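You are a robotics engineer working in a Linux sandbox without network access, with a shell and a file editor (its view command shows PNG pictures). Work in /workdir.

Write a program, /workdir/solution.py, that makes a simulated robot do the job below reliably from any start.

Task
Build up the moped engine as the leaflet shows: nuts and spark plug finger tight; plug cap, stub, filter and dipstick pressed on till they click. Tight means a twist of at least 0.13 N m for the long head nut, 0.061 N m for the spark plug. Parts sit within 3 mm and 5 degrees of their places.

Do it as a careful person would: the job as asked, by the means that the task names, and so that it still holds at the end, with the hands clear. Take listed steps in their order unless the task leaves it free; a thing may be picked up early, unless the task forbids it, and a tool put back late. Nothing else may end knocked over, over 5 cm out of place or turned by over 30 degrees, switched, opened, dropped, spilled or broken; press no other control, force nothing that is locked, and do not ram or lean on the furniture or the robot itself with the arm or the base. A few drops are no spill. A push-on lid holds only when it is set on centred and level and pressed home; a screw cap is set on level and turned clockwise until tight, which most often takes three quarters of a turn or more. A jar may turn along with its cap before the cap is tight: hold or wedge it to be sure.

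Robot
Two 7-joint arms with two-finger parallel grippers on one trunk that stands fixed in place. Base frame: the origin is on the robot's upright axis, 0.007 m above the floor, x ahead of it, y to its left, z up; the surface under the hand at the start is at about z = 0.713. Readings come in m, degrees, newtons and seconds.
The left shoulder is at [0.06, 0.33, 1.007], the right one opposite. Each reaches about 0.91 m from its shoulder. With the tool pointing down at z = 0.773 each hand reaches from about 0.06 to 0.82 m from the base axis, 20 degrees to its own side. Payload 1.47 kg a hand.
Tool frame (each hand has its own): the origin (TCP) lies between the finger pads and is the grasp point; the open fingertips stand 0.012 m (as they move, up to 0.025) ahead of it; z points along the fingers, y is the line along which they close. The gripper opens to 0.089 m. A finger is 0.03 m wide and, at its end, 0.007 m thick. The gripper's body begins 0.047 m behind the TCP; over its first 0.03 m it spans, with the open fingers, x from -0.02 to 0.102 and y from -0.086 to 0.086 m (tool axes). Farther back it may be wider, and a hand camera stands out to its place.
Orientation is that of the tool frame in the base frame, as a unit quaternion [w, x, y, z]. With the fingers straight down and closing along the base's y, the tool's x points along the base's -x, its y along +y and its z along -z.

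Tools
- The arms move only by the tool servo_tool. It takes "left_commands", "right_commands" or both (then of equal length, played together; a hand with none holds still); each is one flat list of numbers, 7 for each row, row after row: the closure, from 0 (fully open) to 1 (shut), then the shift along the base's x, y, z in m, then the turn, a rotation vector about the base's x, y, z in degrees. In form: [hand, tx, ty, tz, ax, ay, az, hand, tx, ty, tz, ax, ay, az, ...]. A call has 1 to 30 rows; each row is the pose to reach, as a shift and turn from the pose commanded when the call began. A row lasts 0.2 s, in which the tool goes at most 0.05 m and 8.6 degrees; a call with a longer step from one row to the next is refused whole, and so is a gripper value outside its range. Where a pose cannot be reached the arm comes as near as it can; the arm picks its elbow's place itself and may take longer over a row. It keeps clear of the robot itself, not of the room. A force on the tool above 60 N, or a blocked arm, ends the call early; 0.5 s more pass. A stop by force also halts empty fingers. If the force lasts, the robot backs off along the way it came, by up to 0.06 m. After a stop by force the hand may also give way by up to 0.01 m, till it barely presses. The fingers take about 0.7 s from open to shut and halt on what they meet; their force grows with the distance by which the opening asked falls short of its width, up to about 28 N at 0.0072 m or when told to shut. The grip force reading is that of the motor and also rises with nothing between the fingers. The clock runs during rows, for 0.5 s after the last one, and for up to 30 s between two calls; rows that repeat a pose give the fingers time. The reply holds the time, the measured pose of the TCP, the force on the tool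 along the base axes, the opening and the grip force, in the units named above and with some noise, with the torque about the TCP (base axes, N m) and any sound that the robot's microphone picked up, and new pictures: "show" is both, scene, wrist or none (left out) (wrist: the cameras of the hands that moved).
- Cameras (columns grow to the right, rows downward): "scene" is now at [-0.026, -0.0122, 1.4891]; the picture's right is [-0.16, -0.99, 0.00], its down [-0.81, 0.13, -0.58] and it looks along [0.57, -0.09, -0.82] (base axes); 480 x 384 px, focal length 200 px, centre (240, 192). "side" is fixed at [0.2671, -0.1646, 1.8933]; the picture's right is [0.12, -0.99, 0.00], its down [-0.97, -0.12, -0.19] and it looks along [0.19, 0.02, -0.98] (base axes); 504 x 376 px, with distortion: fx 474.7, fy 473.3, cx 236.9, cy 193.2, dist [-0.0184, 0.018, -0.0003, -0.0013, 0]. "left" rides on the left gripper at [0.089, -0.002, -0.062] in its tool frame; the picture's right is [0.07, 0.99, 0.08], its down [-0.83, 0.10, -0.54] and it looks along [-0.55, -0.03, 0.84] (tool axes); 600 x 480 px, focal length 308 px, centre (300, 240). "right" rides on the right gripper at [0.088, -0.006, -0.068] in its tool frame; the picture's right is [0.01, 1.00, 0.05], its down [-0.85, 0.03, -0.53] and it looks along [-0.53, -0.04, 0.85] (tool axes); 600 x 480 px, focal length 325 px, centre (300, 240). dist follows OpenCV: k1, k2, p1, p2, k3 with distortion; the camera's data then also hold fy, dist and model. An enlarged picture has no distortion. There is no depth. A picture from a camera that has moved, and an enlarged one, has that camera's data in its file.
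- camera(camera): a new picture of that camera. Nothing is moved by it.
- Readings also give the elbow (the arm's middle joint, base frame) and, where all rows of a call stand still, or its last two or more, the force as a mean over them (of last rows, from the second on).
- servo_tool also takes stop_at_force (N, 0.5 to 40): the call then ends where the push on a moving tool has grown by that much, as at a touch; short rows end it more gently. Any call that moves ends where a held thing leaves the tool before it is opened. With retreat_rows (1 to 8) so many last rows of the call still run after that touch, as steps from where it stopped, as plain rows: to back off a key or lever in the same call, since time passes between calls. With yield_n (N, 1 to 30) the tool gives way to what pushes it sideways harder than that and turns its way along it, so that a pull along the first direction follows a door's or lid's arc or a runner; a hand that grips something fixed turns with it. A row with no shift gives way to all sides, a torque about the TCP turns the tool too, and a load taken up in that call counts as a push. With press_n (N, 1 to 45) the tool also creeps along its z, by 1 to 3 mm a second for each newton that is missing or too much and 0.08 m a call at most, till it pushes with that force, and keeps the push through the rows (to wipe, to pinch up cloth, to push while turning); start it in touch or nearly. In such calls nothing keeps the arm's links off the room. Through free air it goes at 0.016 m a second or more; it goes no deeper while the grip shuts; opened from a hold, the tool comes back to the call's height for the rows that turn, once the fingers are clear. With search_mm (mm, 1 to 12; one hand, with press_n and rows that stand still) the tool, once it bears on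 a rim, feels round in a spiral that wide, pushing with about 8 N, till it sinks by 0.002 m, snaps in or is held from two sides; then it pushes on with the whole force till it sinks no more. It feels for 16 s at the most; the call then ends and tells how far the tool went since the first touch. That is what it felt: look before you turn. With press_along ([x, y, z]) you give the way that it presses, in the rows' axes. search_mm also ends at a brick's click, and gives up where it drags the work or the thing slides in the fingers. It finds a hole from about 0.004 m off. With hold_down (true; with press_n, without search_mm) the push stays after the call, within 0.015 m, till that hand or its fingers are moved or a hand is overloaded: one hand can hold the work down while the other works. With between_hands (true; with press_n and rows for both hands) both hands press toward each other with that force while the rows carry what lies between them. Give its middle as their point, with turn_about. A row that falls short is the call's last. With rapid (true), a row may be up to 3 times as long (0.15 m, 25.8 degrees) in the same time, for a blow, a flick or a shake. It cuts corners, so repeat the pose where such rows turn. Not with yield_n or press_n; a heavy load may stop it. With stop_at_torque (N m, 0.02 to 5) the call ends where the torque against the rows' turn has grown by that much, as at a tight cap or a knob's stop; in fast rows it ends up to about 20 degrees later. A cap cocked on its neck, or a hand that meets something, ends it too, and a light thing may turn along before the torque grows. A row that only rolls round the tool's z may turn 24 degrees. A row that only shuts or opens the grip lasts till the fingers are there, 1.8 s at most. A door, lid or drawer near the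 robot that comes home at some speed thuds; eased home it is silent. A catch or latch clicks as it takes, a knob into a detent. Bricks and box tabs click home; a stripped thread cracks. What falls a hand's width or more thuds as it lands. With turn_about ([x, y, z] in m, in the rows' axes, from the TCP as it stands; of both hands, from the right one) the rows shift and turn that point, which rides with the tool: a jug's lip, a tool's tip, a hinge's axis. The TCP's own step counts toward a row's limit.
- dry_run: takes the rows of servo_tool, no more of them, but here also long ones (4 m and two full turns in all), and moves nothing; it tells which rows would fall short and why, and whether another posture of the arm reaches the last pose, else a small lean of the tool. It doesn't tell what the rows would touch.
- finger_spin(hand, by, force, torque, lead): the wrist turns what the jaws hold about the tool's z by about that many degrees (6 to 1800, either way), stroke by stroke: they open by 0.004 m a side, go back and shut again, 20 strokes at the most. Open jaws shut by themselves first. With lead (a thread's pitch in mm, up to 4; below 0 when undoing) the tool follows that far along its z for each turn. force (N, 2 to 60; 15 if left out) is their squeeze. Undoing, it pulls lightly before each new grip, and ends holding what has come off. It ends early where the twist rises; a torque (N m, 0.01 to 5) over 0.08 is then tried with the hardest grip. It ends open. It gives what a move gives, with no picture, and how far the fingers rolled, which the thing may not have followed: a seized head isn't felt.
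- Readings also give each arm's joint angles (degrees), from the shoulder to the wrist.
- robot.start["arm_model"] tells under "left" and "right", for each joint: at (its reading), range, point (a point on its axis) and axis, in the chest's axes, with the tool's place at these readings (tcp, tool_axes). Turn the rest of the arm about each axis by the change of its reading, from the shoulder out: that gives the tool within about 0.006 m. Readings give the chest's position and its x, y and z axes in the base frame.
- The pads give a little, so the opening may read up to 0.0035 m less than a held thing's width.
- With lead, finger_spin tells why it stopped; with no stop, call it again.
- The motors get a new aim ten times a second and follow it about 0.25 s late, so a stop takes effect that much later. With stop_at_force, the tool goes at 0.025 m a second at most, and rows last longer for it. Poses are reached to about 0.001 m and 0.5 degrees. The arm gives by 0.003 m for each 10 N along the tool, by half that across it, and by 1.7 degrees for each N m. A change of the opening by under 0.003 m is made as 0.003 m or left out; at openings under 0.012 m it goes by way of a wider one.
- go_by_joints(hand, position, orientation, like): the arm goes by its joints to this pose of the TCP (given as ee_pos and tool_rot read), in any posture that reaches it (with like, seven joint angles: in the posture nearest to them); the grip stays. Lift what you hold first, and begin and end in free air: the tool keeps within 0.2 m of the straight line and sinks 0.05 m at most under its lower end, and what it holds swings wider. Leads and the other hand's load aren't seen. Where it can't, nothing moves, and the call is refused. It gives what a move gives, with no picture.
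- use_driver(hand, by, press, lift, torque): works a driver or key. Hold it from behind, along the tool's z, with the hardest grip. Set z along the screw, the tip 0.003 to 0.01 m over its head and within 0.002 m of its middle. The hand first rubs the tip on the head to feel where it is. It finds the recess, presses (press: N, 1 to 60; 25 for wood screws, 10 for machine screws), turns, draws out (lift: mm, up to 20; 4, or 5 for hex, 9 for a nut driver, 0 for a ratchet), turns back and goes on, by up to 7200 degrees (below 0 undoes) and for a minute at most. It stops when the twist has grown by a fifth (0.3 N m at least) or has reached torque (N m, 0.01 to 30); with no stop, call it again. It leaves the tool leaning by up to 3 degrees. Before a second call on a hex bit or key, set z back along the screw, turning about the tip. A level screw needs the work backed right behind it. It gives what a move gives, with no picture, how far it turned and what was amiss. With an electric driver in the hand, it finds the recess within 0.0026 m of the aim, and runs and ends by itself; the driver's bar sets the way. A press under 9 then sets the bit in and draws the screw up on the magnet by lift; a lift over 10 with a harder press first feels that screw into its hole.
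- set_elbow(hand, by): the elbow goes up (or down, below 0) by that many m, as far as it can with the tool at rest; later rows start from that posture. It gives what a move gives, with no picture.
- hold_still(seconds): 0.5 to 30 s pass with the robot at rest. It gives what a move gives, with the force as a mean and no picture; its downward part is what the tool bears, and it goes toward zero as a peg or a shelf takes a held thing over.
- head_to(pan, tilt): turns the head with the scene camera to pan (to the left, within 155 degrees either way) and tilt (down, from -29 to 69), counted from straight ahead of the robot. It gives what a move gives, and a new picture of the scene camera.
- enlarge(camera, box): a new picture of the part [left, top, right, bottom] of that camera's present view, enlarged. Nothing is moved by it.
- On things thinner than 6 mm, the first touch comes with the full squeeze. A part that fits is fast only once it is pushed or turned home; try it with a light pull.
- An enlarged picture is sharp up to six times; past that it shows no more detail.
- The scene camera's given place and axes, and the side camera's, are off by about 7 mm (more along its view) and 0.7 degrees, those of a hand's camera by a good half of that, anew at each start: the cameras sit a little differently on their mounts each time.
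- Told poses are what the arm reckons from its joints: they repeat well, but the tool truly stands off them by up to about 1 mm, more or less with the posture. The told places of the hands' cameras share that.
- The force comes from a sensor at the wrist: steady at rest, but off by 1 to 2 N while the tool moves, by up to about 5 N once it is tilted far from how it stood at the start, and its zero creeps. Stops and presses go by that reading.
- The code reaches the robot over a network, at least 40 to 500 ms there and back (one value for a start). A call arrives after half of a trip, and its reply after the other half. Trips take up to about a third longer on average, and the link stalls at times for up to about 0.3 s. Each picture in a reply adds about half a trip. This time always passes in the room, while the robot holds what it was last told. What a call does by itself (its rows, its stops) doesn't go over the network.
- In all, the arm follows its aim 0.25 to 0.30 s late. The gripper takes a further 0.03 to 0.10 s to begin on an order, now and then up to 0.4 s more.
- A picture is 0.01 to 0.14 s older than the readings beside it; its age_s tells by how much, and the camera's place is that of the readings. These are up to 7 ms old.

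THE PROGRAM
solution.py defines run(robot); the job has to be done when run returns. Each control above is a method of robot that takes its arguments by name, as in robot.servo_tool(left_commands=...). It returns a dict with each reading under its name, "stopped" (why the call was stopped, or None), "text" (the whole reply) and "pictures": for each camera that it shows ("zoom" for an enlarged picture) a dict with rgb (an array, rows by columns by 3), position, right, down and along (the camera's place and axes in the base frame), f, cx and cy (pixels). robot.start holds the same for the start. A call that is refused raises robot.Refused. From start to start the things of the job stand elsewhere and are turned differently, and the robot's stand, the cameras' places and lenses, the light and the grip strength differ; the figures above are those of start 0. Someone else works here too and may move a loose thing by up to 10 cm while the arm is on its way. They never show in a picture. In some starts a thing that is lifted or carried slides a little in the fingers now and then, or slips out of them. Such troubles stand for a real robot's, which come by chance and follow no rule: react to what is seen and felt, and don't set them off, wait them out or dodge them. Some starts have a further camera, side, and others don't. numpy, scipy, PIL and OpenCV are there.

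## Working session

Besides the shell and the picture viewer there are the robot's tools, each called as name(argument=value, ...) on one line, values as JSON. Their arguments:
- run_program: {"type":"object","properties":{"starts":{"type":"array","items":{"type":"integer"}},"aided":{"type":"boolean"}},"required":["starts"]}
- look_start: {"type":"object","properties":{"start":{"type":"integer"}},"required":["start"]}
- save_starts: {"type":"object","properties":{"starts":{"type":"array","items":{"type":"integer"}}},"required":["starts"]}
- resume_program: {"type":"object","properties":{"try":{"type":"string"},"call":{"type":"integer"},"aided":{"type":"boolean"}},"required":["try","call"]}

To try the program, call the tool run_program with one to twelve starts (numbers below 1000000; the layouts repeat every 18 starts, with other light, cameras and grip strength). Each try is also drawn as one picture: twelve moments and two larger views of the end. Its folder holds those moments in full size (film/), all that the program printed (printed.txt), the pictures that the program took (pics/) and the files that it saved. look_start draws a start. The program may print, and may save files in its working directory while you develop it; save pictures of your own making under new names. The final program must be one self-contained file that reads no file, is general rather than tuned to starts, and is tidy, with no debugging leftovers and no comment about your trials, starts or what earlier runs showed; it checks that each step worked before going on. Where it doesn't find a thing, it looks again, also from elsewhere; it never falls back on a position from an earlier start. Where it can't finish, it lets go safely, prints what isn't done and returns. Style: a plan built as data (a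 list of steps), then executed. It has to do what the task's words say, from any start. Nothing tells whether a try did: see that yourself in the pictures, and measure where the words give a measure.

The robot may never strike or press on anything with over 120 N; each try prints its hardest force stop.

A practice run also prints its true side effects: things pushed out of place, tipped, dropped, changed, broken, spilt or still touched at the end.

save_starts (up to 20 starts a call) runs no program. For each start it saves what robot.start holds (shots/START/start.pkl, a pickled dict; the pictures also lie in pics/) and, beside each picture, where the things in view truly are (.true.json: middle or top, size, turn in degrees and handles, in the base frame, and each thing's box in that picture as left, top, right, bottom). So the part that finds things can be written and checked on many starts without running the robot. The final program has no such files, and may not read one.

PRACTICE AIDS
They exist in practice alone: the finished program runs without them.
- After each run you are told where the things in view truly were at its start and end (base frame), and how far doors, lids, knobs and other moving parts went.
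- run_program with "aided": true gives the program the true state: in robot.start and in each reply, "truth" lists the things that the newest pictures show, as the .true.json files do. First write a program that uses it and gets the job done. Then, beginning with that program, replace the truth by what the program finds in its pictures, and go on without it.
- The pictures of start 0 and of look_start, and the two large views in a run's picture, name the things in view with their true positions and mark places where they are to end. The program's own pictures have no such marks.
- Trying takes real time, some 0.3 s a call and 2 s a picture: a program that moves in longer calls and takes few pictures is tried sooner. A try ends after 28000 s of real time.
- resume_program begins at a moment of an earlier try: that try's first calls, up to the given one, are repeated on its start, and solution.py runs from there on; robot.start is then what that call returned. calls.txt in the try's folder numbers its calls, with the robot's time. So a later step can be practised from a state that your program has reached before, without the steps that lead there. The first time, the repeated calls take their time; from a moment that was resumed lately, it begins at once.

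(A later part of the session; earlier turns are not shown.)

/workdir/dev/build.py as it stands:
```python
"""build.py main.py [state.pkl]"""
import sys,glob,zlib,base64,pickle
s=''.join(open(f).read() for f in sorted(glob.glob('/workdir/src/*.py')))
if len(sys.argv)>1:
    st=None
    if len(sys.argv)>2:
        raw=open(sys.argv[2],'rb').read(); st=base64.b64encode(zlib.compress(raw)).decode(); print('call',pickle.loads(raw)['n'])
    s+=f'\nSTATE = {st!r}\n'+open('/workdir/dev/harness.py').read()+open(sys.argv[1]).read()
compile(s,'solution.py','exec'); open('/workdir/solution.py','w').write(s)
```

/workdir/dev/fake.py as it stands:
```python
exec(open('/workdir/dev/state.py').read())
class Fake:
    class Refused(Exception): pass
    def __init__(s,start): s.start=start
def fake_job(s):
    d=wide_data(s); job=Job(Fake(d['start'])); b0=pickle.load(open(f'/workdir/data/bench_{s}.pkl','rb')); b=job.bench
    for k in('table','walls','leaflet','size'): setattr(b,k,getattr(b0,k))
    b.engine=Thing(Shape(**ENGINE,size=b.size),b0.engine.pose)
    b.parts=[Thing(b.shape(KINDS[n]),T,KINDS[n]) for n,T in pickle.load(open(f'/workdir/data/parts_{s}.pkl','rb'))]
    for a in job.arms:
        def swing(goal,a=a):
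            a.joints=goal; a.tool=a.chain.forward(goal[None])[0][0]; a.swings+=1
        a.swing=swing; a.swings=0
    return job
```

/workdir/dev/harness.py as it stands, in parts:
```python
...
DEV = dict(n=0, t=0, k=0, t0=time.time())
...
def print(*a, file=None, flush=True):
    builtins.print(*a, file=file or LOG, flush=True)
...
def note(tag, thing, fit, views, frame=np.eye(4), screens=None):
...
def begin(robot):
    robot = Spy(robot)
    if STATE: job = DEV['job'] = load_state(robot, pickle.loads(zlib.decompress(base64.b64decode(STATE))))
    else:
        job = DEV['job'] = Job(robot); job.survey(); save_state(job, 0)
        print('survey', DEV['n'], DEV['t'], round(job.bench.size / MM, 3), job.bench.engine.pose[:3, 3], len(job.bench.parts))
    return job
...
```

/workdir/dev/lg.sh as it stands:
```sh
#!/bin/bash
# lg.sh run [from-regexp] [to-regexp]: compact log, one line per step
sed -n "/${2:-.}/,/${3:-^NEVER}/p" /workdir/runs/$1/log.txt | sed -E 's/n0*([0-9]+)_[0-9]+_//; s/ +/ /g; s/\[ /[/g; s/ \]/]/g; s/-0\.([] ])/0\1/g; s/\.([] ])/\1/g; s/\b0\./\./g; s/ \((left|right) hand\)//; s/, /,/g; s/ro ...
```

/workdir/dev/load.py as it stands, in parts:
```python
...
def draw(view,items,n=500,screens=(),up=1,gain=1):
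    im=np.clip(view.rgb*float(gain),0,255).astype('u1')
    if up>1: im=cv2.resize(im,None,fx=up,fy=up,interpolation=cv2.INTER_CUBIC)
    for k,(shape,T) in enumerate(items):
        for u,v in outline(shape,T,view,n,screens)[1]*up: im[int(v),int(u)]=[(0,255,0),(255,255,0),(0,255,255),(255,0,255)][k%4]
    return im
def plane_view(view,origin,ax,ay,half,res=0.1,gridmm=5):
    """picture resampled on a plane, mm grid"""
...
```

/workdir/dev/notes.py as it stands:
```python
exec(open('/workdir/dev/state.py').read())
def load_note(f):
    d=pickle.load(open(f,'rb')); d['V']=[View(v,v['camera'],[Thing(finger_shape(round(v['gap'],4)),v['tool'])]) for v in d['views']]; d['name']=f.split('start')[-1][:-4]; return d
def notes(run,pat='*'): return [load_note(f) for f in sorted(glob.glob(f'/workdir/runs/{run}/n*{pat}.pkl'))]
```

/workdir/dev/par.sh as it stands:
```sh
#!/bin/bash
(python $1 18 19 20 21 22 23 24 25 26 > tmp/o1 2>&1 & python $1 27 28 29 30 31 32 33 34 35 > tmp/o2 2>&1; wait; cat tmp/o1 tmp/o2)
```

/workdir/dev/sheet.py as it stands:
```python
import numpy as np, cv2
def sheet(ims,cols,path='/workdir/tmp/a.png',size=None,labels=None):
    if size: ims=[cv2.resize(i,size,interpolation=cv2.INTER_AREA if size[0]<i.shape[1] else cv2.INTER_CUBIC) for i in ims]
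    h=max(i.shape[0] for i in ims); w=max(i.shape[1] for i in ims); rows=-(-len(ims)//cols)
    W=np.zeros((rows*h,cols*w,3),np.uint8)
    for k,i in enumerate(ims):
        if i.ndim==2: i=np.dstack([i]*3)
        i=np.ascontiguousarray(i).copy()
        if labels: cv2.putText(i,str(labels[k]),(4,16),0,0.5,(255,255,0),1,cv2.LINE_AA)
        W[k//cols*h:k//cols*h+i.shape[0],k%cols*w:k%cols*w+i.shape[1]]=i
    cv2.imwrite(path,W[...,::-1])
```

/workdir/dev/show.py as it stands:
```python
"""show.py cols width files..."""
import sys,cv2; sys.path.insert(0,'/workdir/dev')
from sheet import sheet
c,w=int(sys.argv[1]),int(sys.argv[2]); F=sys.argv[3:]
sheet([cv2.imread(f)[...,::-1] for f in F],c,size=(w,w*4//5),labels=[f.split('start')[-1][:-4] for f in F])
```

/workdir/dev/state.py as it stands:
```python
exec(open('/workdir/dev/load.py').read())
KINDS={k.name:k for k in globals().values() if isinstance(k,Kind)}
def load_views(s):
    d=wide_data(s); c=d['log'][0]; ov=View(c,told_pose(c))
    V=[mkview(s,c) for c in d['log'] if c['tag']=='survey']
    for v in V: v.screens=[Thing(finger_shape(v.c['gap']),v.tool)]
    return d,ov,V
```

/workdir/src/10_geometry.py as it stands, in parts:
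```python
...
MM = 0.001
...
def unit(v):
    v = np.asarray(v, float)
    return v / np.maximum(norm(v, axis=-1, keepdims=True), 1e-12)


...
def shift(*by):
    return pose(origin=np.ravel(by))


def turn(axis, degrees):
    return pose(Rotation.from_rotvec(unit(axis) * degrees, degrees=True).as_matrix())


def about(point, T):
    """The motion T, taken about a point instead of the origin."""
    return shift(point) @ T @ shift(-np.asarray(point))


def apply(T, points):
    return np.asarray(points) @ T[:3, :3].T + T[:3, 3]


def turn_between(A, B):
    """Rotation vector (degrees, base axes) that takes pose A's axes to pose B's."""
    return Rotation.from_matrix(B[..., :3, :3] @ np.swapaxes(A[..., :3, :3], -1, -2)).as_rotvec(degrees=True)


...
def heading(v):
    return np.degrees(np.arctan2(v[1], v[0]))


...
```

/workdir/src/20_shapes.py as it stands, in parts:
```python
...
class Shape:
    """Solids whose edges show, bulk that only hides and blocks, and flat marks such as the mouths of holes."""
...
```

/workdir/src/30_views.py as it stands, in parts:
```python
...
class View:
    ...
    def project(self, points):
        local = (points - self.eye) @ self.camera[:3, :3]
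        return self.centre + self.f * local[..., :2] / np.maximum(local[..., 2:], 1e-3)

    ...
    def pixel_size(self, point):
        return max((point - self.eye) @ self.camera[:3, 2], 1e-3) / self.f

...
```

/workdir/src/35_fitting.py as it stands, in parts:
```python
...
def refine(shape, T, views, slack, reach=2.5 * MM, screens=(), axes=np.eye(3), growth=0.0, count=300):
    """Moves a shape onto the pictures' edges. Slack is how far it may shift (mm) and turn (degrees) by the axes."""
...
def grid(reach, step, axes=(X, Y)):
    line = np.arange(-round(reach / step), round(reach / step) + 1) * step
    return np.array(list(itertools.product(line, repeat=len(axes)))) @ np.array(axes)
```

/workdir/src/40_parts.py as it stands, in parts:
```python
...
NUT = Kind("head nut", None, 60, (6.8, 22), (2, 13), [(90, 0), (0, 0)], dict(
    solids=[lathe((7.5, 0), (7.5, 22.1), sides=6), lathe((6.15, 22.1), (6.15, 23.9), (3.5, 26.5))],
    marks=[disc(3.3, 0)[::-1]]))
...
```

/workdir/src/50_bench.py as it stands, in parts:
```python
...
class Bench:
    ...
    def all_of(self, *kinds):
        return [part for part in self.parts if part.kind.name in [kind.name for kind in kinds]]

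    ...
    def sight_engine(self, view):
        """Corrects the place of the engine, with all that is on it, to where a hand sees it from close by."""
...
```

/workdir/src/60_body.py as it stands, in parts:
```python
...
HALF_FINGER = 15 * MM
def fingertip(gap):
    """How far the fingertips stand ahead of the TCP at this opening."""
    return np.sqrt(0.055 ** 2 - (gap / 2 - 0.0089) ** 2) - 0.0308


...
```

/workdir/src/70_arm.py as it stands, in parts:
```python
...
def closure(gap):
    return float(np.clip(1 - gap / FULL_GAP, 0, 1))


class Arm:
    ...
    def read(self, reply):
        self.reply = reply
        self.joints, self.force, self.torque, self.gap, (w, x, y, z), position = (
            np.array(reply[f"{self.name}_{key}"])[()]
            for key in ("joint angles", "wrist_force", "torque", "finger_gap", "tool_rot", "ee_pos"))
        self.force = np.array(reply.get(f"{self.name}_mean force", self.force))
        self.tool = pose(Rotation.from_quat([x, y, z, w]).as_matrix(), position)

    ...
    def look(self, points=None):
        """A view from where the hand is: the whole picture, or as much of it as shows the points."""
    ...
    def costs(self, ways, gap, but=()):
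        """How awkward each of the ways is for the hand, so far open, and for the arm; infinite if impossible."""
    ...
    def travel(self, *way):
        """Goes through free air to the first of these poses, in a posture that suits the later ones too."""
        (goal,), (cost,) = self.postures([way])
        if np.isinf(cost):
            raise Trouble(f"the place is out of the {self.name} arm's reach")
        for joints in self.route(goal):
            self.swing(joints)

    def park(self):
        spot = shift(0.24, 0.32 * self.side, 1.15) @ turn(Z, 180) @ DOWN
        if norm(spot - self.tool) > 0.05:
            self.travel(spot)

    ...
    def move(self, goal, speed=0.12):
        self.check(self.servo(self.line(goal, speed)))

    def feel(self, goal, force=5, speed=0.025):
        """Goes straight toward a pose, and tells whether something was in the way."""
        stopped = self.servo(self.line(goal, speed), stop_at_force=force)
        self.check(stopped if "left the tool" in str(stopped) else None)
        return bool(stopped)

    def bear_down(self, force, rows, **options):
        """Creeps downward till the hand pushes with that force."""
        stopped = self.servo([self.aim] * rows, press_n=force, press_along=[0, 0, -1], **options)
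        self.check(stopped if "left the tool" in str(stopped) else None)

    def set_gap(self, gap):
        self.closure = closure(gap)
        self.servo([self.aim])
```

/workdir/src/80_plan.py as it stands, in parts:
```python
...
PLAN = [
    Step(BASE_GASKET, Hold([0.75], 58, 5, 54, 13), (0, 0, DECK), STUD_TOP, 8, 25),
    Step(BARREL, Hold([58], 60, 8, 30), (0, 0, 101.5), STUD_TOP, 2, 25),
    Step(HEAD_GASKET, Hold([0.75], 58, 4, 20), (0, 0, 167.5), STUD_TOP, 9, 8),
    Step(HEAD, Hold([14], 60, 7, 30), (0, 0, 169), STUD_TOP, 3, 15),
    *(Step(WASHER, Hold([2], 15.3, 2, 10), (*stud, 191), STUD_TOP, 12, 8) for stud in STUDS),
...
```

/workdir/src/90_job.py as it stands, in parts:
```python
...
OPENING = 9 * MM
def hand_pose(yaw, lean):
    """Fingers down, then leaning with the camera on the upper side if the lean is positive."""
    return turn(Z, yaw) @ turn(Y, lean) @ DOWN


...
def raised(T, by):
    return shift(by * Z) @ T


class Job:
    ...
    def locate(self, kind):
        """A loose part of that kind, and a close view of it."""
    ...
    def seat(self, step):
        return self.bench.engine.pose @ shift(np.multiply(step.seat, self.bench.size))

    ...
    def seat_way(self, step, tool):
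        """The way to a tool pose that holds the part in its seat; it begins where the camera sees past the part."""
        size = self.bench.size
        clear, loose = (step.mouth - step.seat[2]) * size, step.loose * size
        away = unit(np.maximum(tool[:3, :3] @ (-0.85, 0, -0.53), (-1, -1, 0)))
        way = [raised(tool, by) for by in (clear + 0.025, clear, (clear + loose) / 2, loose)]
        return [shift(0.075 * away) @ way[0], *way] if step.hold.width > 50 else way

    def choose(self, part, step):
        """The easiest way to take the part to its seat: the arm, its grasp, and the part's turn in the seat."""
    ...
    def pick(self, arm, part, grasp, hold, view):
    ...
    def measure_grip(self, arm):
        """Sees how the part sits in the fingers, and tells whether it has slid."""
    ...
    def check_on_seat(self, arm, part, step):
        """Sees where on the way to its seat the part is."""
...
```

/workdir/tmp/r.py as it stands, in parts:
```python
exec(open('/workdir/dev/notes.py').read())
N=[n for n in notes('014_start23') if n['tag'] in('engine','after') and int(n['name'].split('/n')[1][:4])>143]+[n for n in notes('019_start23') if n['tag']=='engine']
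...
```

View /workdir/tmp/a.png

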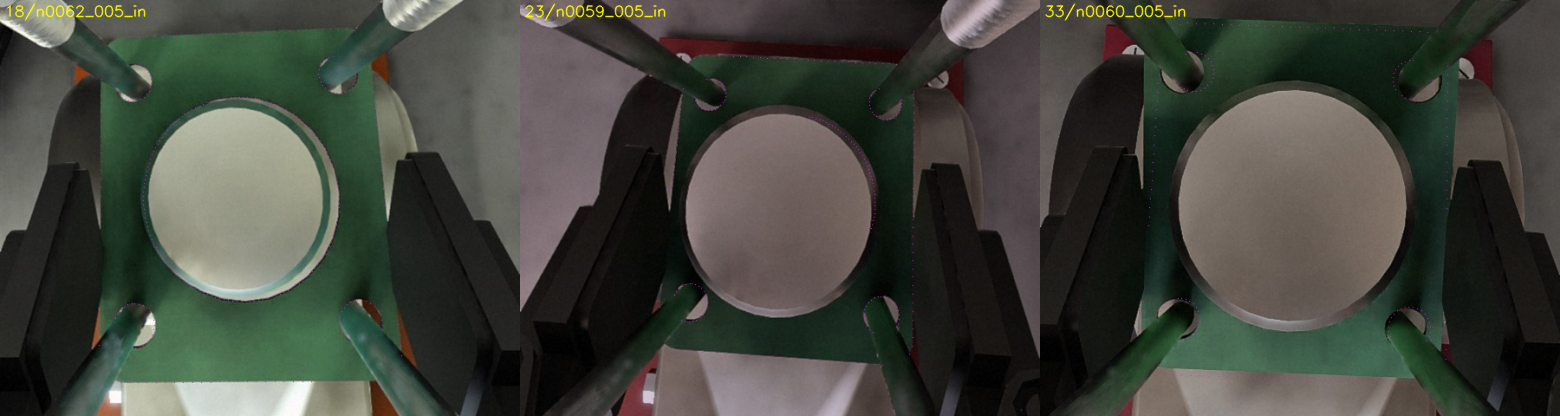

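```bash
cd /workdir && for r in 011_start23 011_start29 012_start29 013_start23 013_start29 014_start23 015_start29; do echo $r; grep -h 'Step(BASE' runs/$r/solution.py; cat runs/$r/log.txt runs/$r/printed.txt 2>/dev/null | sed -n '1,/STEP 1/p' | grep -vE 'locate|hover|engine|STEP|survey|_grip' | head -14 | cut -c1-150 | tr '\n' ';' | sed -E 's/ +/ /g'; echo; done
```

```text
011_start23
    Step(BASE_GASKET, Hold([0.75], 58, 6, 30), (0, 0, DECK), STUD_TOP, 62, None),
 [5] servo_tool {"right joints allow a turn about the tool's z of": [290.0, -310.0]} [-0.1, 0.0, 0.2]; POSTURE [14.046, -5.041, 0.0, 108.884, 0.005, 76.163, 94.044] [5.8, -5.3, 7.8, 109.1, 0.9, 76.1, 93.4]; [23] servo_tool {"left joints allow a turn about the tool's z of": [310.0, -290.0]} [-0.2, 0.0, -0.2]; POSTURE [14.016, -5.051, 0.0, 108.883, 0.004, 76.17, 94.021] [6.5, -5.0, 7.2, 108.8, 0.5, 76.2, 93.4]; plan 0.23 left [ 0. -0. -1.] [-0.07 1. -0. 0. -0. -1. ]; [43] servo_tool {"left joints allow a turn about the tool's z of": [320.0, -40.0]} [-0.2, 0.0, -0.3]; [46] servo_tool {"left joints allow a turn about the tool's z of": [300.0, -130.0]} [0.0, -0.1, -0.2]; [47] servo_tool {"left joints allow a turn about the tool's z of": [300.0, -100.0]} [0.0, 0.0, -0.3]; [48] servo_tool {"left joints allow a turn about the tool's z of": [300.0, -100.0]} [-0.2, -0.3, 0.0]; [49] servo_tool {'stopped': 'stopped in row 1 (left hand): the held thing left the tool; the commanded pose is now the measured one', "left joints a; [50] servo_tool {"left joints allow a turn about the tool's z of": [300.0, -130.0]} [-0.4, -0.3, -0.6]; [53] servo_tool {"left joints allow a turn about the tool's z of": [290.0, -60.0]} [-0.2, -0.1, -0.1]; [55] servo_tool {"left joints allow a turn about the tool's z of": [280.0, -60.0]} [0.0, -0.2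, -0.3]; [56] servo_tool {'stopped': "stopped in row 6 (left hand): the force on the tool changed by as much as was asked; the commanded pose now lies on the;
011_start29
    Step(BASE_GASKET, Hold([0.75], 58, 6, 30), (0, 0, DECK), STUD_TOP, 62, None),
 [5] servo_tool {"right joints allow a turn about the tool's z of": [290.0, -310.0]} [0.1, -0.2, -0.2]; POSTURE [14.022, -5.045, 0.0, 108.878, -0.005, 76.17, 94.033] [5.7, -5.0, 7.8, 108.8, 0.9, 76.4, 93.2]; [23] servo_tool {"left joints allow a turn about the tool's z of": [310.0, -290.0]} [0.1, 0.3, 0.0]; POSTURE [14.036, -5.008, 0.0, 108.829, 0.001, 76.171, 94.02] [4.9, -5.0, 8.5, 108.9, 1.0, 76.1, 93.4]; plan 0.17 left [-0.04 0.17 -0.98] [-0.09 0.98 0.17 -0.02 0.17 -0.98]; [43] servo_tool {"left joints allow a turn about the tool's z of": [350.0, -40.0]} [0.1, 0.1, -0.4]; [46] servo_tool {"left joints allow a turn about the tool's z of": [340.0, -80.0]} [0.1, -0.1, 0.2]; [47] servo_tool {"left joints allow a turn about the tool's z of": [320.0, -40.0]} [0.2, -0.1, -0.4]; [48] servo_tool {"left joints allow a turn about the tool's z of": [320.0, -40.0]} [0.2, -0.1, -0.4]; [49] servo_tool {"left joints allow a turn about the tool's z of": [320.0, -40.0]} [0.2, -0.3, -0.4]; [50] servo_tool {"left joints allow a turn about the tool's z of": [340.0, -80.0]} [-0.3, -0.2, 0.0]; [53] servo_tool {"left joints allow a turn about the tool's z of": [310.0, -40.0]} [-0.4, -0.3, -0.2]; [55] servo_tool {"left joints allow a turn about the tool's z of": [310.0, -40.0]} [-0.5, -0.3, 0.1]; [56] servo_tool {"left joints allow a turn about the tool's z of": [310.0, -40.0]} [0.2, 0.2, -0.1];
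012_start29
    Step(BASE_GASKET, Hold([0.75], 58, 6, 30), (0, 0, DECK), STUD_TOP, 62, None),
(0, 0, 0) (0, 0, 0) 1 [ 0.1 -0.6 0.3] [-0.18 0.15 -0.02];(0, 0, 0) (0, 0, 0) 10 [ 0.2 -0.6 0.3] [-0.18 0.15 -0.02];(0, 0, -10) (0, 0, 0) 1 [ 0.4 -0.5 0.2] [-0.09 0.07 -0.02];(0, 0, -10) (0, 0, 0) 1 [ 0.6 -0.4 0. ] [-0.18 0.15 -0.02];(0, 0, 10) (0, 0, 0) 1 [ 0.9 -0.2 0.1] [-0.09 0.07 -0.02];(0, 0, -10) (0, 0, 0) 1 [ 0.8 -0.3 0. ] [-0.18 0.15 -0.02];(0, 0.4, 0) (0, 0, 0) 1 [0.6 0.5 0.1] [-0.09 0.07 -0.02];(0, 0.4, 0) (0, 0, 0) 1 [0.6 0.1 0.1] [-0.09 0.07 -0.02];(0, 0.4, 0) (0, 0, 0) 1 [ 0.6 -0.3 0. ] [-0.18 0.15 -0.02];(0, 0.4, 0) (0, 0, 0) 1 [0.7 0.2 0. ] [-0.18 0.15 0.14];(0, 0.4, 0) (0, 0, 0) 1 [ 0.7 -0.3 0. ] [-0.09 0.07 -0.02];(0, -0.4, 0) (0, 0, 0) 1 [0.7 0.1 0. ] [-0.09 0.07 -0.02];(0, -0.4, 0) (0, 0, 0) 1 [0.7 0.5 0. ] [-0.18 0.15 -0.02];(0, -0.4, 0) (0, 0, 0) 1 [ 0.8 -0.3 0.2] [-0.18 0.15 -0.02];
013_start23
    Step(BASE_GASKET, Hold([0.75], 58, 5, 42), (0, 0, DECK), STUD_TOP, 28, None),
 TROUBLE no grasp; TROUBLE no grasp; TROUBLE no grasp;TROUBLE gave up ['steps', 'do'];
013_start29
    Step(BASE_GASKET, Hold([0.75], 58, 5, 42), (0, 0, DECK), STUD_TOP, 28, None),
 TROUBLE no grasp; TROUBLE no grasp; TROUBLE no grasp;TROUBLE gave up ['steps', 'do'];
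014_start23
    Step(BASE_GASKET, Hold([0.75], 58, 5, 54, 13), (0, 0, DECK), STUD_TOP, 24, None),
 plan 0.32 left [-0.03 0.67 -0.74] [-0.05 0.74 0.67 -0.04 0.67 -0.74]; gripped 58.2 [-0.1 -0.15 -0.22]; [56] row 22 (left hand): F [1.0, -0.9, -5.9]; touched True lowest 2.1 at [ 0.5 0.3 36.2] [ 1. -0.9 -5.9]; [58] row 3 (left hand): F [1.1, -0.8, -2.1]; touched True lowest 2.1 at [ 0.7 -0.2 37.4] [ 1.1 -0.8 -2.1]; [60] row 4 (left hand): F [0.8, -0.9, -3.9]; touched True lowest 2.1 at [-0.4 0.1 36.1] [ 0.8 -0.9 -3.9]; [62] row 4 (left hand): F [0.4, -0.6, -2.4]; touched True lowest 2.1 at [-0.3 0.5 37.3] [ 0.4 -0.6 -2.4]; [64] row 4 (left hand): F [3.7, -0.8, -4.1]; touched True lowest 2.1 at [-0.3 -0. 36.6] [ 3.7 -0.8 -4.1]; [66] row 4 (left hand): F [1.2, -0.6, -2.6]; touched True lowest 2.1 at [ 0.1 -0.9 37. ] [ 1.2 -0.6 -2.6];
015_start29
    Step(BASE_GASKET, Hold([0.75], 58, 5, 54, 13), (0, 0, DECK), STUD_TOP, 24, None),
1 [ 0.2 -0.3 -1.1] [ 0.76 -0.85 2.06] [0.09 0.08 0.07] 0.0552;2 [ 0. -0.2 -1.8] [ 0.2 -0.51 4.39] [0.13 0.11 0.13] 0.0552;3 [ 0. -0.1 -2.5] [ 0.15 -0.99 6.43] [0.13 0.13 0.14] 0.0552;4 [ 0.1 -0.2 -5.4] [ 0.2 -1.36 7.15] [0.14 0.12 0.14] 0.0552;5 [-0.2 -0.1 -6.9] [-0.37 -1.35 6.9 ] [0.15 0.06 0.05] 0.0552;6 [-0.1 -0.4 -8.6] [-0.06 -1.5 7.28] [0.17 0.13 0.13] 0.0552;7 [ -0.1 -0.6 -10.1] [ 0.04 -1.47 7.6 ] [0.12 0.13 0.14] 0.0552;8 [ 0. -0.4 -10.8] [-1.07 -1.61 9.98] [0.11 0.14 0.1 ] 0.0552;9 [ 0.3 -0.5 -11.9] [-1.56 -1.56 12.34] [0.15 0.13 0.06] 0.0552;10 [ 0.2 -0.4 -13.4] [-2.55 -1.29 13.31] [0.15 0.18 0.1 ] 0.0552;11 [ 0.5 -0.4 -14.9] [-2.68 -1.14 13.17] [0.15 0.18 0.1 ] 0.0552;12 [ 0.3 -0.6 -17.3] [-0.27 -1.99 12.26] [0.15 0.1 0.05] 0.0552;13 [ 0.2 -0.5 -18.6] [-0.18 -1.81 12.41] [0.18 0.12 0.06] 0.0552;14 [ 0.5 -0.4 -21. ] [ 0.61 -3.76 11.5 ] [0.09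 0.08 0.14] 0.0552;
```

```bash
cd /workdir && cat > dev/m_x.py <<'E'
def run(robot):
    job = begin(robot); b = job.bench; step = PLAN[0]
    def tr(): return [(t['name'], {k: v for k, v in t.items() if k not in ('name', 'box', 'boxes')}) for t in DEV['truth'] if 'base' in t['name']][:1]
    part, view = job.locate(step.kind); cost, arm, grasp, turned = job.choose(part, step); job.pick(arm, part, grasp, step.hold, view)
    def tool(h=0): return raised(job.seat(step) @ turned @ inv(arm.grip), h * b.size)
    def rep(tag): print(tag, ((arm.tool - tool())[:3, 3] / b.size).round(1), arm.force, arm.gap)
    arm.travel(*job.seat_way(step, tool())); job.measure_grip(arm); b.sight_engine(arm.look(apply(job.seat(step), grid(0.05, 0.05) + 107 * b.size * Z)))
    arm.move(tool(125)); arm.feel(tool(60), 4); rep('at')
    arm.held = None; arm.set_gap(arm.gap + OPENING); job.check_on_seat(arm, part, step); print(tr())
    arm.set_gap(53 * b.size); rep('gap')
    arm.feel(tool(0), 4); rep('felt')
    for f in (4, 6, 8, 12, 16):
        arm.bear_down(f, 10, yield_n=2); rep(f)
    note("in", part, None, [arm.look(part.middle + grid(0.04, 0.04))])
    arm.feel(raised(arm.tool, 0.01), 10); arm.set_gap(68 * b.size); arm.move(tool(60)); job.check_on_seat(arm, part, step); print(tr())
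E
python dev/build.py dev/m_x.py runs/021_start18/state_0.pkl
```

```text
call 42
```

resume_program(try="021_start18", call=42, aided=true)

```text
start 18: the program ran to its end; ended at 121 s after 32 calls; force stops 0; side effects: none; picture: runs/023_start18/film.png
truly, at the start (base frame, m): base gasket middle [0.379, 0.221, 0.729], turned 72.0 degrees; finned cylinder barrel middle [0.395, -0.002, 0.747], turned 68.0 degrees; copper head gasket middle [0.362, 0.108, 0.729], turned -100.0 degrees; cylinder head middle [0.551, 0.169, 0.73], turned 130.0 degrees; thick washer middle [0.354, -0.354, 0.732], turned -71.0 degrees; thick washer middle [0.358, -0.401, 0.732], turned -102.0 degrees; thick washer middle [0.36, -0.449, 0.732], turned -68.0 degrees; thick washer middle [0.362, -0.497, 0.732], turned -72.0 degrees; long head nut middle [0.501, -0.26, 0.72], turned 113.0 degrees; long head nut middle [0.423, -0.149, 0.72], turned -57.0 degrees; long head nut middle [0.657, -0.553, 0.72], turned -27.0 degrees; long head nut middle [0.395, -0.22, 0.72], turned -37.0 degrees; spark plug middle [0.539, -0.504, 0.722], turned 178.0 degrees; spark plug cap middle [0.346, -0.248, 0.724], turned 56.0 degrees; intake stub middle [0.69, -0.128, 0.728], turned -50.0 degrees; air filter middle [0.626, -0.27, 0.737], turned 147.0 degrees
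truly, at the end (base frame, m): base gasket middle [0.538, -0.061, 0.848], turned 86.0 degrees; finned cylinder barrel middle [0.395, -0.002, 0.747], turned 68.0 degrees; copper head gasket middle [0.362, 0.108, 0.729], turned -100.0 degrees; cylinder head middle [0.551, 0.169, 0.73], turned 130.0 degrees; thick washer middle [0.354, -0.354, 0.732], turned -71.0 degrees; thick washer middle [0.358, -0.401, 0.732], turned -102.0 degrees; thick washer middle [0.36, -0.449, 0.732], turned -68.0 degrees; thick washer middle [0.362, -0.497, 0.732], turned -72.0 degrees; long head nut middle [0.501, -0.26, 0.72], turned 113.0 degrees; long head nut middle [0.423, -0.149, 0.72], turned -57.0 degrees; long head nut middle [0.657, -0.553, 0.72], turned -27.0 degrees; long head nut middle [0.395, -0.22, 0.72], turned -37.0 degrees; spark plug middle [0.539, -0.504, 0.722], turned 178.0 degrees; spark plug cap middle [0.346, -0.248, 0.724], turned 56.0 degrees; intake stub middle [0.69, -0.128, 0.728], turned -50.0 degrees; air filter middle [0.626, -0.27, 0.737], turned 147.0 degrees
```

```bash
cd /workdir && dev/lg.sh 023_start18; python dev/show.py 3 520 runs/023_start18/n*{after,in}.jpg
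```

```text
locate .97 [-.2 .2 .2];hover .95;gripped 58.0 [.3 -.2 .2];grip .90 [.7 .2 .6] [-.6 -.6 -.7];engine .66 [-.1 0 .5];at [0 -.6 60.1] [-1 -.7 .5] .0604;engine .59 [0 .2 .5];after .84 [-.2 -.2 35.4] 1.2;[('base gasket',{'centre': [.538,-.061,.854],'size': [.071,.06,.002],'yaw': 85.0,'tilt': 4,'foot_top_z': [.85,.858]})];gap [.1 -.8 60.1] [-1.18 -.8 .35] .0553;[64] F;felt [.8 -.6 40.3] [-1 -1 .4] .0553;4 [-.1 -.6 35.6] [-1.72 -.76 2.65] .0553;6 [1.1 -.9 32.9] [-1.9 -1.01 4.92] .0543;8 [1 -1 33] [-2.38 -1.36 7.92] .0543;12 [1.1 -.8 32.9] [-2.85 -1.7 11.59] .0543;16 [1.1 -.8 32.7] [-2.29 -1.03 15.22] .0543;engine .67 [0 .2 -.1];after .56 [-.1 -.1 33.8] .3;[('base gasket',{'centre': [.538,-.061,.848],'size': [.071,.06,.002],'yaw': 86.0,'tilt': 10,'foot_top_z': [.841,.856]})];
```

View /workdir/tmp/a.png

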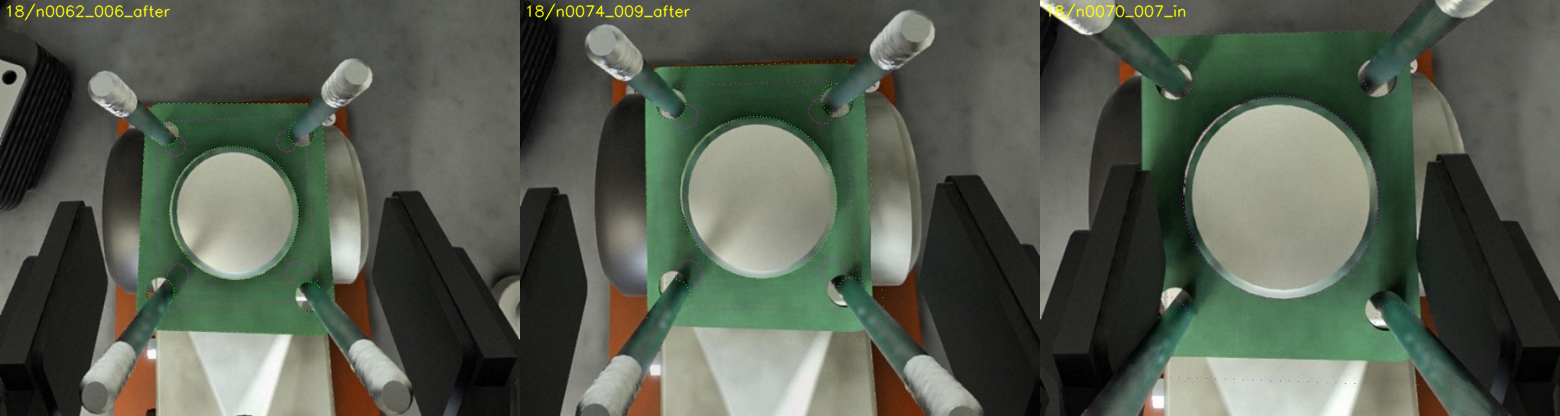

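```bash
cd /workdir && cat > dev/t_pat.py <<'E'
exec(open('/workdir/dev/fake.py').read())
for s in map(int,sys.argv[1:]):
    job=fake_job(s); b=job.bench; out=f'{s}'
    for a in job.arms: a.park()
    step=PLAN[0]; part=b.all_of(step.kind)[0]; seat=job.seat(step)
    for lean,past in ((56,0),(66,0),(80,10),(90,14)):
        res=[]
        for k in range(4):
            gap=(53,58)[k%2]*b.size; yaw=heading(seat[:,0])+90*k
            T=shift(apply(seat,1.5*b.size*Z))@hand_pose(yaw,lean)@shift(HALF_FINGER,0,past*MM-fingertip(gap))
            way=[raised(T,.05)@shift(-.06*Z),raised(T,.05),raised(T,.025),raised(T,.002)]
            for a in job.arms: res.append((a.costs([way],gap,[part])[0],f'{a.name[0]}{k}'))
        out+=f' |{lean}: '+' '.join(f'{n}:{c:.1f}' for c,n in sorted(res)[:3] if c<9)
    print(out,flush=True)
E
dev/par.sh dev/t_pat.py
```

```text
18 |56: r0:0.7 l2:0.7 l3:0.7 |66: l3:0.5 r3:0.5 l2:0.6 |80: l2:0.7 l3:0.8 r3:0.8 |90: l2:0.9
19 |56: r3:0.6 l3:0.6 l2:0.7 |66: r3:0.4 l3:0.4 l2:0.6 |80: r3:0.6 l3:0.7 l2:0.9 |90: r3:0.7 l3:0.8
20 |56: l2:0.7 l0:0.7 r0:0.7 |66: l3:0.6 l2:0.6 r3:0.6 |80: l2:0.7 r3:0.8 l3:0.8 |90: l2:0.9
21 |56: l0:0.7 l2:0.7 r0:0.7 |66: l0:0.6 l2:0.6 r0:0.6 |80: l2:0.8 r3:1.0 |90: r3:0.8
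22 |56: r3:0.8 r0:0.8 l2:0.8 |66: r3:0.6 l3:0.6 l2:0.6 |80: l2:0.6 l3:0.8 r3:0.8 |90: l2:0.6
23 |56: l0:0.8 l2:0.8 r0:0.8 |66: l2:0.6 l0:0.6 l3:0.6 |80: r3:0.7 l2:0.8 l3:0.9 |90: r3:0.6 l3:1.2
24 |56: l2:0.7 l0:0.7 r0:0.7 |66: l3:0.5 l2:0.6 r3:0.6 |80: l2:0.7 r3:0.7 l3:0.9 |90: l2:0.9
25 |56: r0:0.7 l2:0.7 l3:0.7 |66: l3:0.5 r3:0.5 l2:0.6 |80: l3:0.5 r3:0.6 l2:0.7 |90: l3:0.5 r3:0.6 l2:0.7
26 |56: l2:0.7 r0:0.7 r3:0.8 |66: l3:0.5 l2:0.6 r3:0.6 |80: l3:0.6 r3:0.7 l2:1.0 |90: r3:0.6 l3:0.8
27 |56: l2:0.7 r3:0.7 r0:0.7 |66: r3:0.5 l3:0.6 l2:0.6 |80: l2:0.7 r3:0.8 l3:0.8 |90: l2:0.6
28 |56: r0:0.8 l2:0.8 l3:0.8 |66: l3:0.6 l2:0.6 r3:0.6 |80: l3:0.6 r3:0.6 l2:0.6 |90: l2:0.8 l3:0.9 r3:0.9
29 |56: l3:0.7 r3:0.7 r0:0.8 |66: l3:0.5 r3:0.5 l2:0.6 |80: r3:0.6 l3:0.7 l2:0.9 |90: r3:0.6 l3:0.6
30 |56: l2:0.8 r3:0.8 r0:0.8 |66: l3:0.6 l2:0.6 r0:0.6 |80: l2:0.6 r3:0.6 l3:0.7 |90: l2:0.6
31 |56: l3:0.7 r0:0.8 r3:0.8 |66: l3:0.5 r3:0.5 l2:0.6 |80: r3:0.6 l3:0.6 l2:0.6 |90: r3:0.6 l3:0.6 l2:0.8
32 |56: r0:0.7 l2:0.7 l3:0.7 |66: l3:0.5 r3:0.5 l2:0.6 |80: r3:0.6 l3:0.6 l2:0.7 |90: r3:0.6 l3:0.6 l2:0.8
33 |56: r3:0.7 l2:0.7 r0:0.7 |66: r3:0.5 l3:0.5 l2:0.6 |80: l3:0.6 r3:0.6 l2:1.0 |90: l3:0.6 r3:0.6
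34 |56: l3:0.7 r0:0.8 l2:0.8 |66: l3:0.5 r3:0.6 r0:0.6 |80: l2:0.6 l3:0.8 r3:0.8 |90: l2:0.7
35 |56: l3:0.6 r3:0.6 r0:0.7 |66: l3:0.5 r3:0.5 l2:0.7 |80: l3:0.6 r3:0.7 l2:0.7 |90: l3:0.6 r3:0.7 l2:0.9
```

```bash
cd /workdir && cat > dev/m_x.py <<'E'
def run(robot):
    job = begin(robot); b = job.bench; step = PLAN[0]
    def tr(): return [(t['centre'], t.get('tilt')) for t in DEV['truth'] if 'base' in t['name']][:1]
    part = b.all_of(step.kind)[0]; part.pose = raised(job.seat(step), 35 * b.size)
    for a in job.arms: a.closure = closure(a.gap)
    job.arms[0].move(raised(job.arms[0].tool, 0.09))
    for a in job.arms: a.park()
    def tool(k): 
        seat = job.seat(step); gap = (53, 58)[k % 2] * b.size
        return shift(apply(seat, 1.5 * b.size * Z)) @ hand_pose(heading(seat[:, 0]) + 90 * k, 90) @ shift(HALF_FINGER, 0, 14 * MM - fingertip(gap))
    def way(T): return [raised(T, .055) @ shift(-.06 * Z), raised(T, .055), raised(T, .025), raised(T, .002)]
    c, a, k = min((a.costs([way(tool(k))], 0.066, [part])[0], i, k) for i, a in enumerate(job.arms) for k in range(4)); arm = job.arms[a]; print(c, arm.name, k)
    def rep(tag): print(tag, ((arm.tool - tool(k))[:3, 3] / b.size).round(1), arm.force, arm.gap, turn_between(tool(k), arm.tool).round(1))
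    arm.set_gap(0.066); arm.travel(*way(tool(k))); job.check_on_seat(arm, part, step); print(tr())
    arm.feel(way(tool(k))[1], 4); job.check_on_seat(arm, part, step)
    arm.set_gap((53, 58)[k % 2] * b.size); rep('gap')
    arm.feel(tool(k), 4); rep('felt')
    note("in", part, None, [arm.look(part.middle + grid(0.04, 0.04))]); print(tr())
    arm.feel(raised(tool(k), -0.01), 20); rep('felt')
    note("in", part, None, [arm.look(part.middle + grid(0.04, 0.04))]); print(tr())
    for f in (10, 20):
        arm.bear_down(f, 10, yield_n=2); rep(f)
    note("in", part, None, [arm.look(part.middle + grid(0.04, 0.04))])
    arm.feel(raised(arm.tool, 0.01), 10); arm.set_gap(68 * b.size); arm.move(way(tool(k))[1]); job.check_on_seat(arm, part, step); print(tr())
E
python dev/build.py dev/m_x.py runs/021_start18/state_0.pkl
```

```text
call 42
```

resume_program(try="023_start18", call=62, aided=true)

```text
start 18: the program ran to its end; ended at 132 s after 21 calls; force stops 0; side effects: none; picture: runs/024_start18/film.png
truly, at the start (base frame, m): base gasket middle [0.379, 0.221, 0.729], turned 72.0 degrees; finned cylinder barrel middle [0.395, -0.002, 0.747], turned 68.0 degrees; copper head gasket middle [0.362, 0.108, 0.729], turned -100.0 degrees; cylinder head middle [0.551, 0.169, 0.73], turned 130.0 degrees; thick washer middle [0.354, -0.354, 0.732], turned -71.0 degrees; thick washer middle [0.358, -0.401, 0.732], turned -102.0 degrees; thick washer middle [0.36, -0.449, 0.732], turned -68.0 degrees; thick washer middle [0.362, -0.497, 0.732], turned -72.0 degrees; long head nut middle [0.501, -0.26, 0.72], turned 113.0 degrees; long head nut middle [0.423, -0.149, 0.72], turned -57.0 degrees; long head nut middle [0.657, -0.553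, 0.72], turned -27.0 degrees; long head nut middle [0.395, -0.22, 0.72], turned -37.0 degrees; spark plug middle [0.539, -0.504, 0.722], turned 178.0 degrees; spark plug cap middle [0.346, -0.248, 0.724], turned 56.0 degrees; intake stub middle [0.69, -0.128, 0.728], turned -50.0 degrees; air filter middle [0.626, -0.27, 0.737], turned 147.0 degrees
truly, at the end (base frame, m): base gasket middle [0.539, -0.061, 0.818], turned 86.0 degrees; finned cylinder barrel middle [0.395, -0.002, 0.747], turned 68.0 degrees; copper head gasket middle [0.362, 0.108, 0.729], turned -100.0 degrees; cylinder head middle [0.551, 0.169, 0.73], turned 130.0 degrees; thick washer middle [0.354, -0.354, 0.732], turned -71.0 degrees; thick washer middle [0.358, -0.401, 0.732], turned -102.0 degrees; thick washer middle [0.36, -0.449, 0.732], turned -68.0 degrees; thick washer middle [0.362, -0.497, 0.732], turned -72.0 degrees; long head nut middle [0.501, -0.26, 0.72], turned 113.0 degrees; long head nut middle [0.423, -0.149, 0.72], turned -57.0 degrees; long head nut middle [0.657, -0.553, 0.72], turned -27.0 degrees; long head nut middle [0.395, -0.22, 0.72], turned -37.0 degrees; spark plug middle [0.539, -0.504, 0.722], turned 178.0 degrees; spark plug cap middle [0.346, -0.248, 0.724], turned 56.0 degrees; intake stub middle [0.69, -0.128, 0.728], turned -50.0 degrees; air filter middle [0.626, -0.27, 0.737], turned 147.0 degrees
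```

```bash
cd /workdir && dev/lg.sh 024_start18; python dev/show.py 5 320 runs/024_start18/n*{after,in}.jpg
```

```text
.4333931854045511 left 2;engine .63 [0 .8 .3];after .51 [.1 0 34.7] 1.6;[([.538,-.061,.854],4)];engine .74 [-.1 1.2 .4];after .46 [-.1 .1 35] .3;gap [-.1 -.6 52.5] [.11 -.05 -.08] .0547 [0 0 0];[53] F;felt [.5 -.8 33.1] [.2 -.4 -.4] .0547 [0 0 .1];[([.538,-.061,.849],2)];[55] F;felt [-.1 -.3 .5] [-.1 -.9 .7] .0547 [-.3 -.5 0];[([.539,-.061,.818],0)];10 [.2 -.1 .3] [-1.51 .7 9.08] .0543 [.2 -.7 .2];20 [.2 -.2 .3] [-.87 .93 18.44] .0547 [0 -.9 .2];engine .76 [.2 .7 .5];after .68 [.1 0 -.6] .2;[([.539,-.061,.818],0)];
```

View /workdir/tmp/a.png

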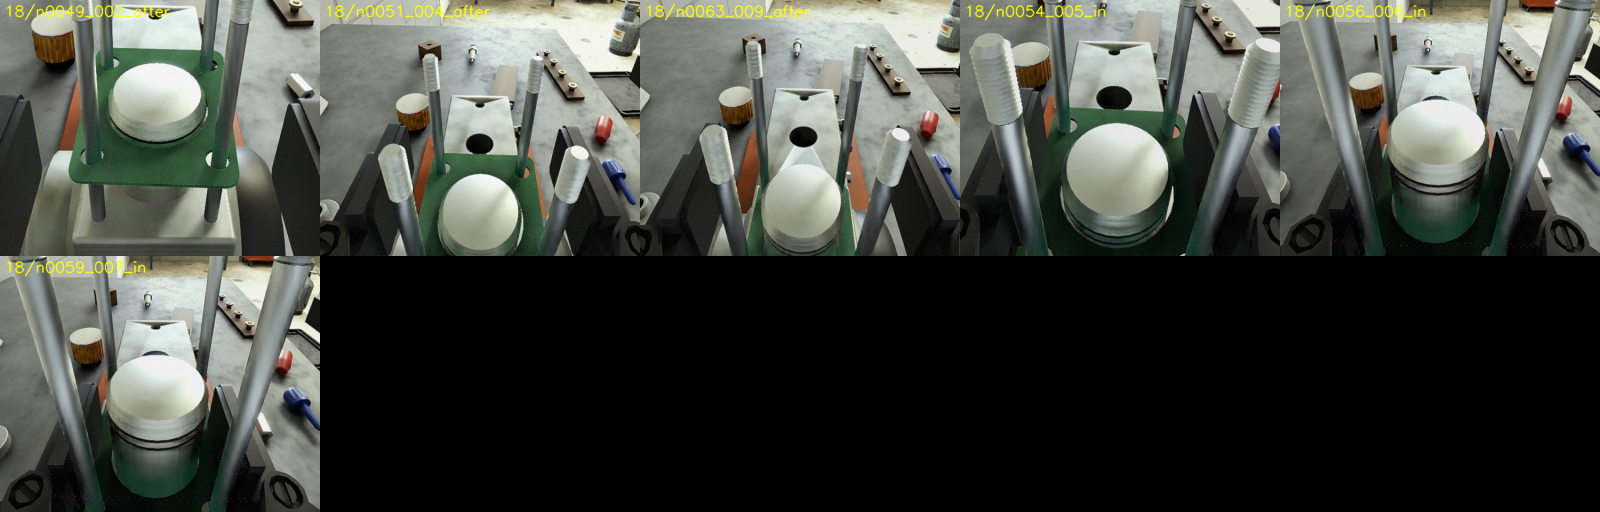

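```bash
cd /workdir && cat > dev/t_flip.py <<'E'
exec(open('/workdir/dev/notes.py').read())
ims=[];lab=[]
for r in ('021_start18','021_start23','021_start33'):
    for d in notes(r,'locate')+notes(r,'hover'):
        if d['kind']!='head nut': continue
        sh=Shape(**NUT.drawing,size=d['size']); T=d['fit'][0]; F=T@about(11.05*d['size']*Z,turn(Y,180)); v=d['V'][-1]
        f=[refine(sh,P,[v],(2,2,1,0,0,5)) for P in (T,F)]
        c=v.project(apply(T,sh.middle)); h=int(0.02/v.pixel_size(T[:3,3]))
        im=cv2.getRectSubPix(v.rgb,(2*h,2*h),tuple(c)); ims.append(im); lab.append(d['name'][:8]+d['tag'][0]+f' {f[0].score:.2f} {f[1].score:.2f}'.replace('0.','.'))
o=np.argsort(lab); sheet([ims[k] for k in o],8,size=(200,200),labels=[lab[k] for k in o])
E
python dev/t_flip.py
```

```text
(no output)
```

View /workdir/tmp/a.png

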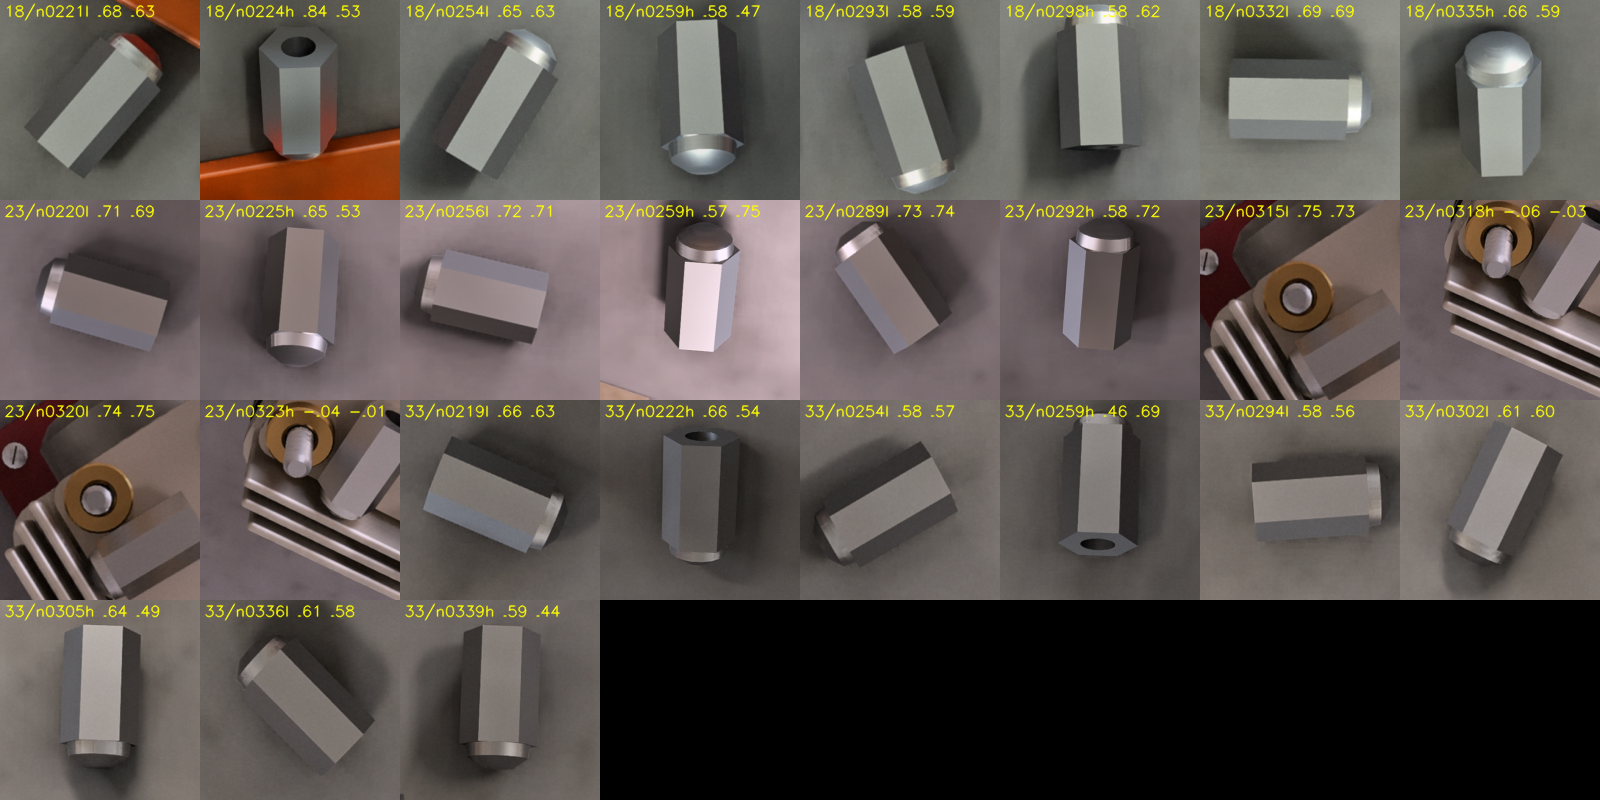

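```bash
cd /workdir && cat > dev/t_x.py <<'E'
exec(open('/workdir/dev/notes.py').read())
ims=[]
for f in ('021_start18/n0332*locate','021_start23/n0256*locate','021_start33/n0339*hover'):
    d=load_note(glob.glob(f'/workdir/runs/{f}.pkl')[0]); sh=Shape(**NUT.drawing,size=d['size']); T=d['fit'][0]; v=d['V'][-1]
    if '256' in f: T=T@about(11.05*d['size']*Z,turn(Y,180))
    T=refine(sh,T,[v],(2,2,1,0,0,5)).pose
    ax=T[:3,2]; ay=unit(np.cross(v.eye-T[:3,3],ax)); k=d['size']/MM
    v.rgb=draw(v,[(sh,T)],400,gain=1.5)
    ims.append(plane_view(v,apply(T,20*d['size']*Z),ax*k,ay*k,(10,10),0.04))
sheet(ims,3,size=(500,500))
E
python dev/t_x.py
```

```text
(no output)
```

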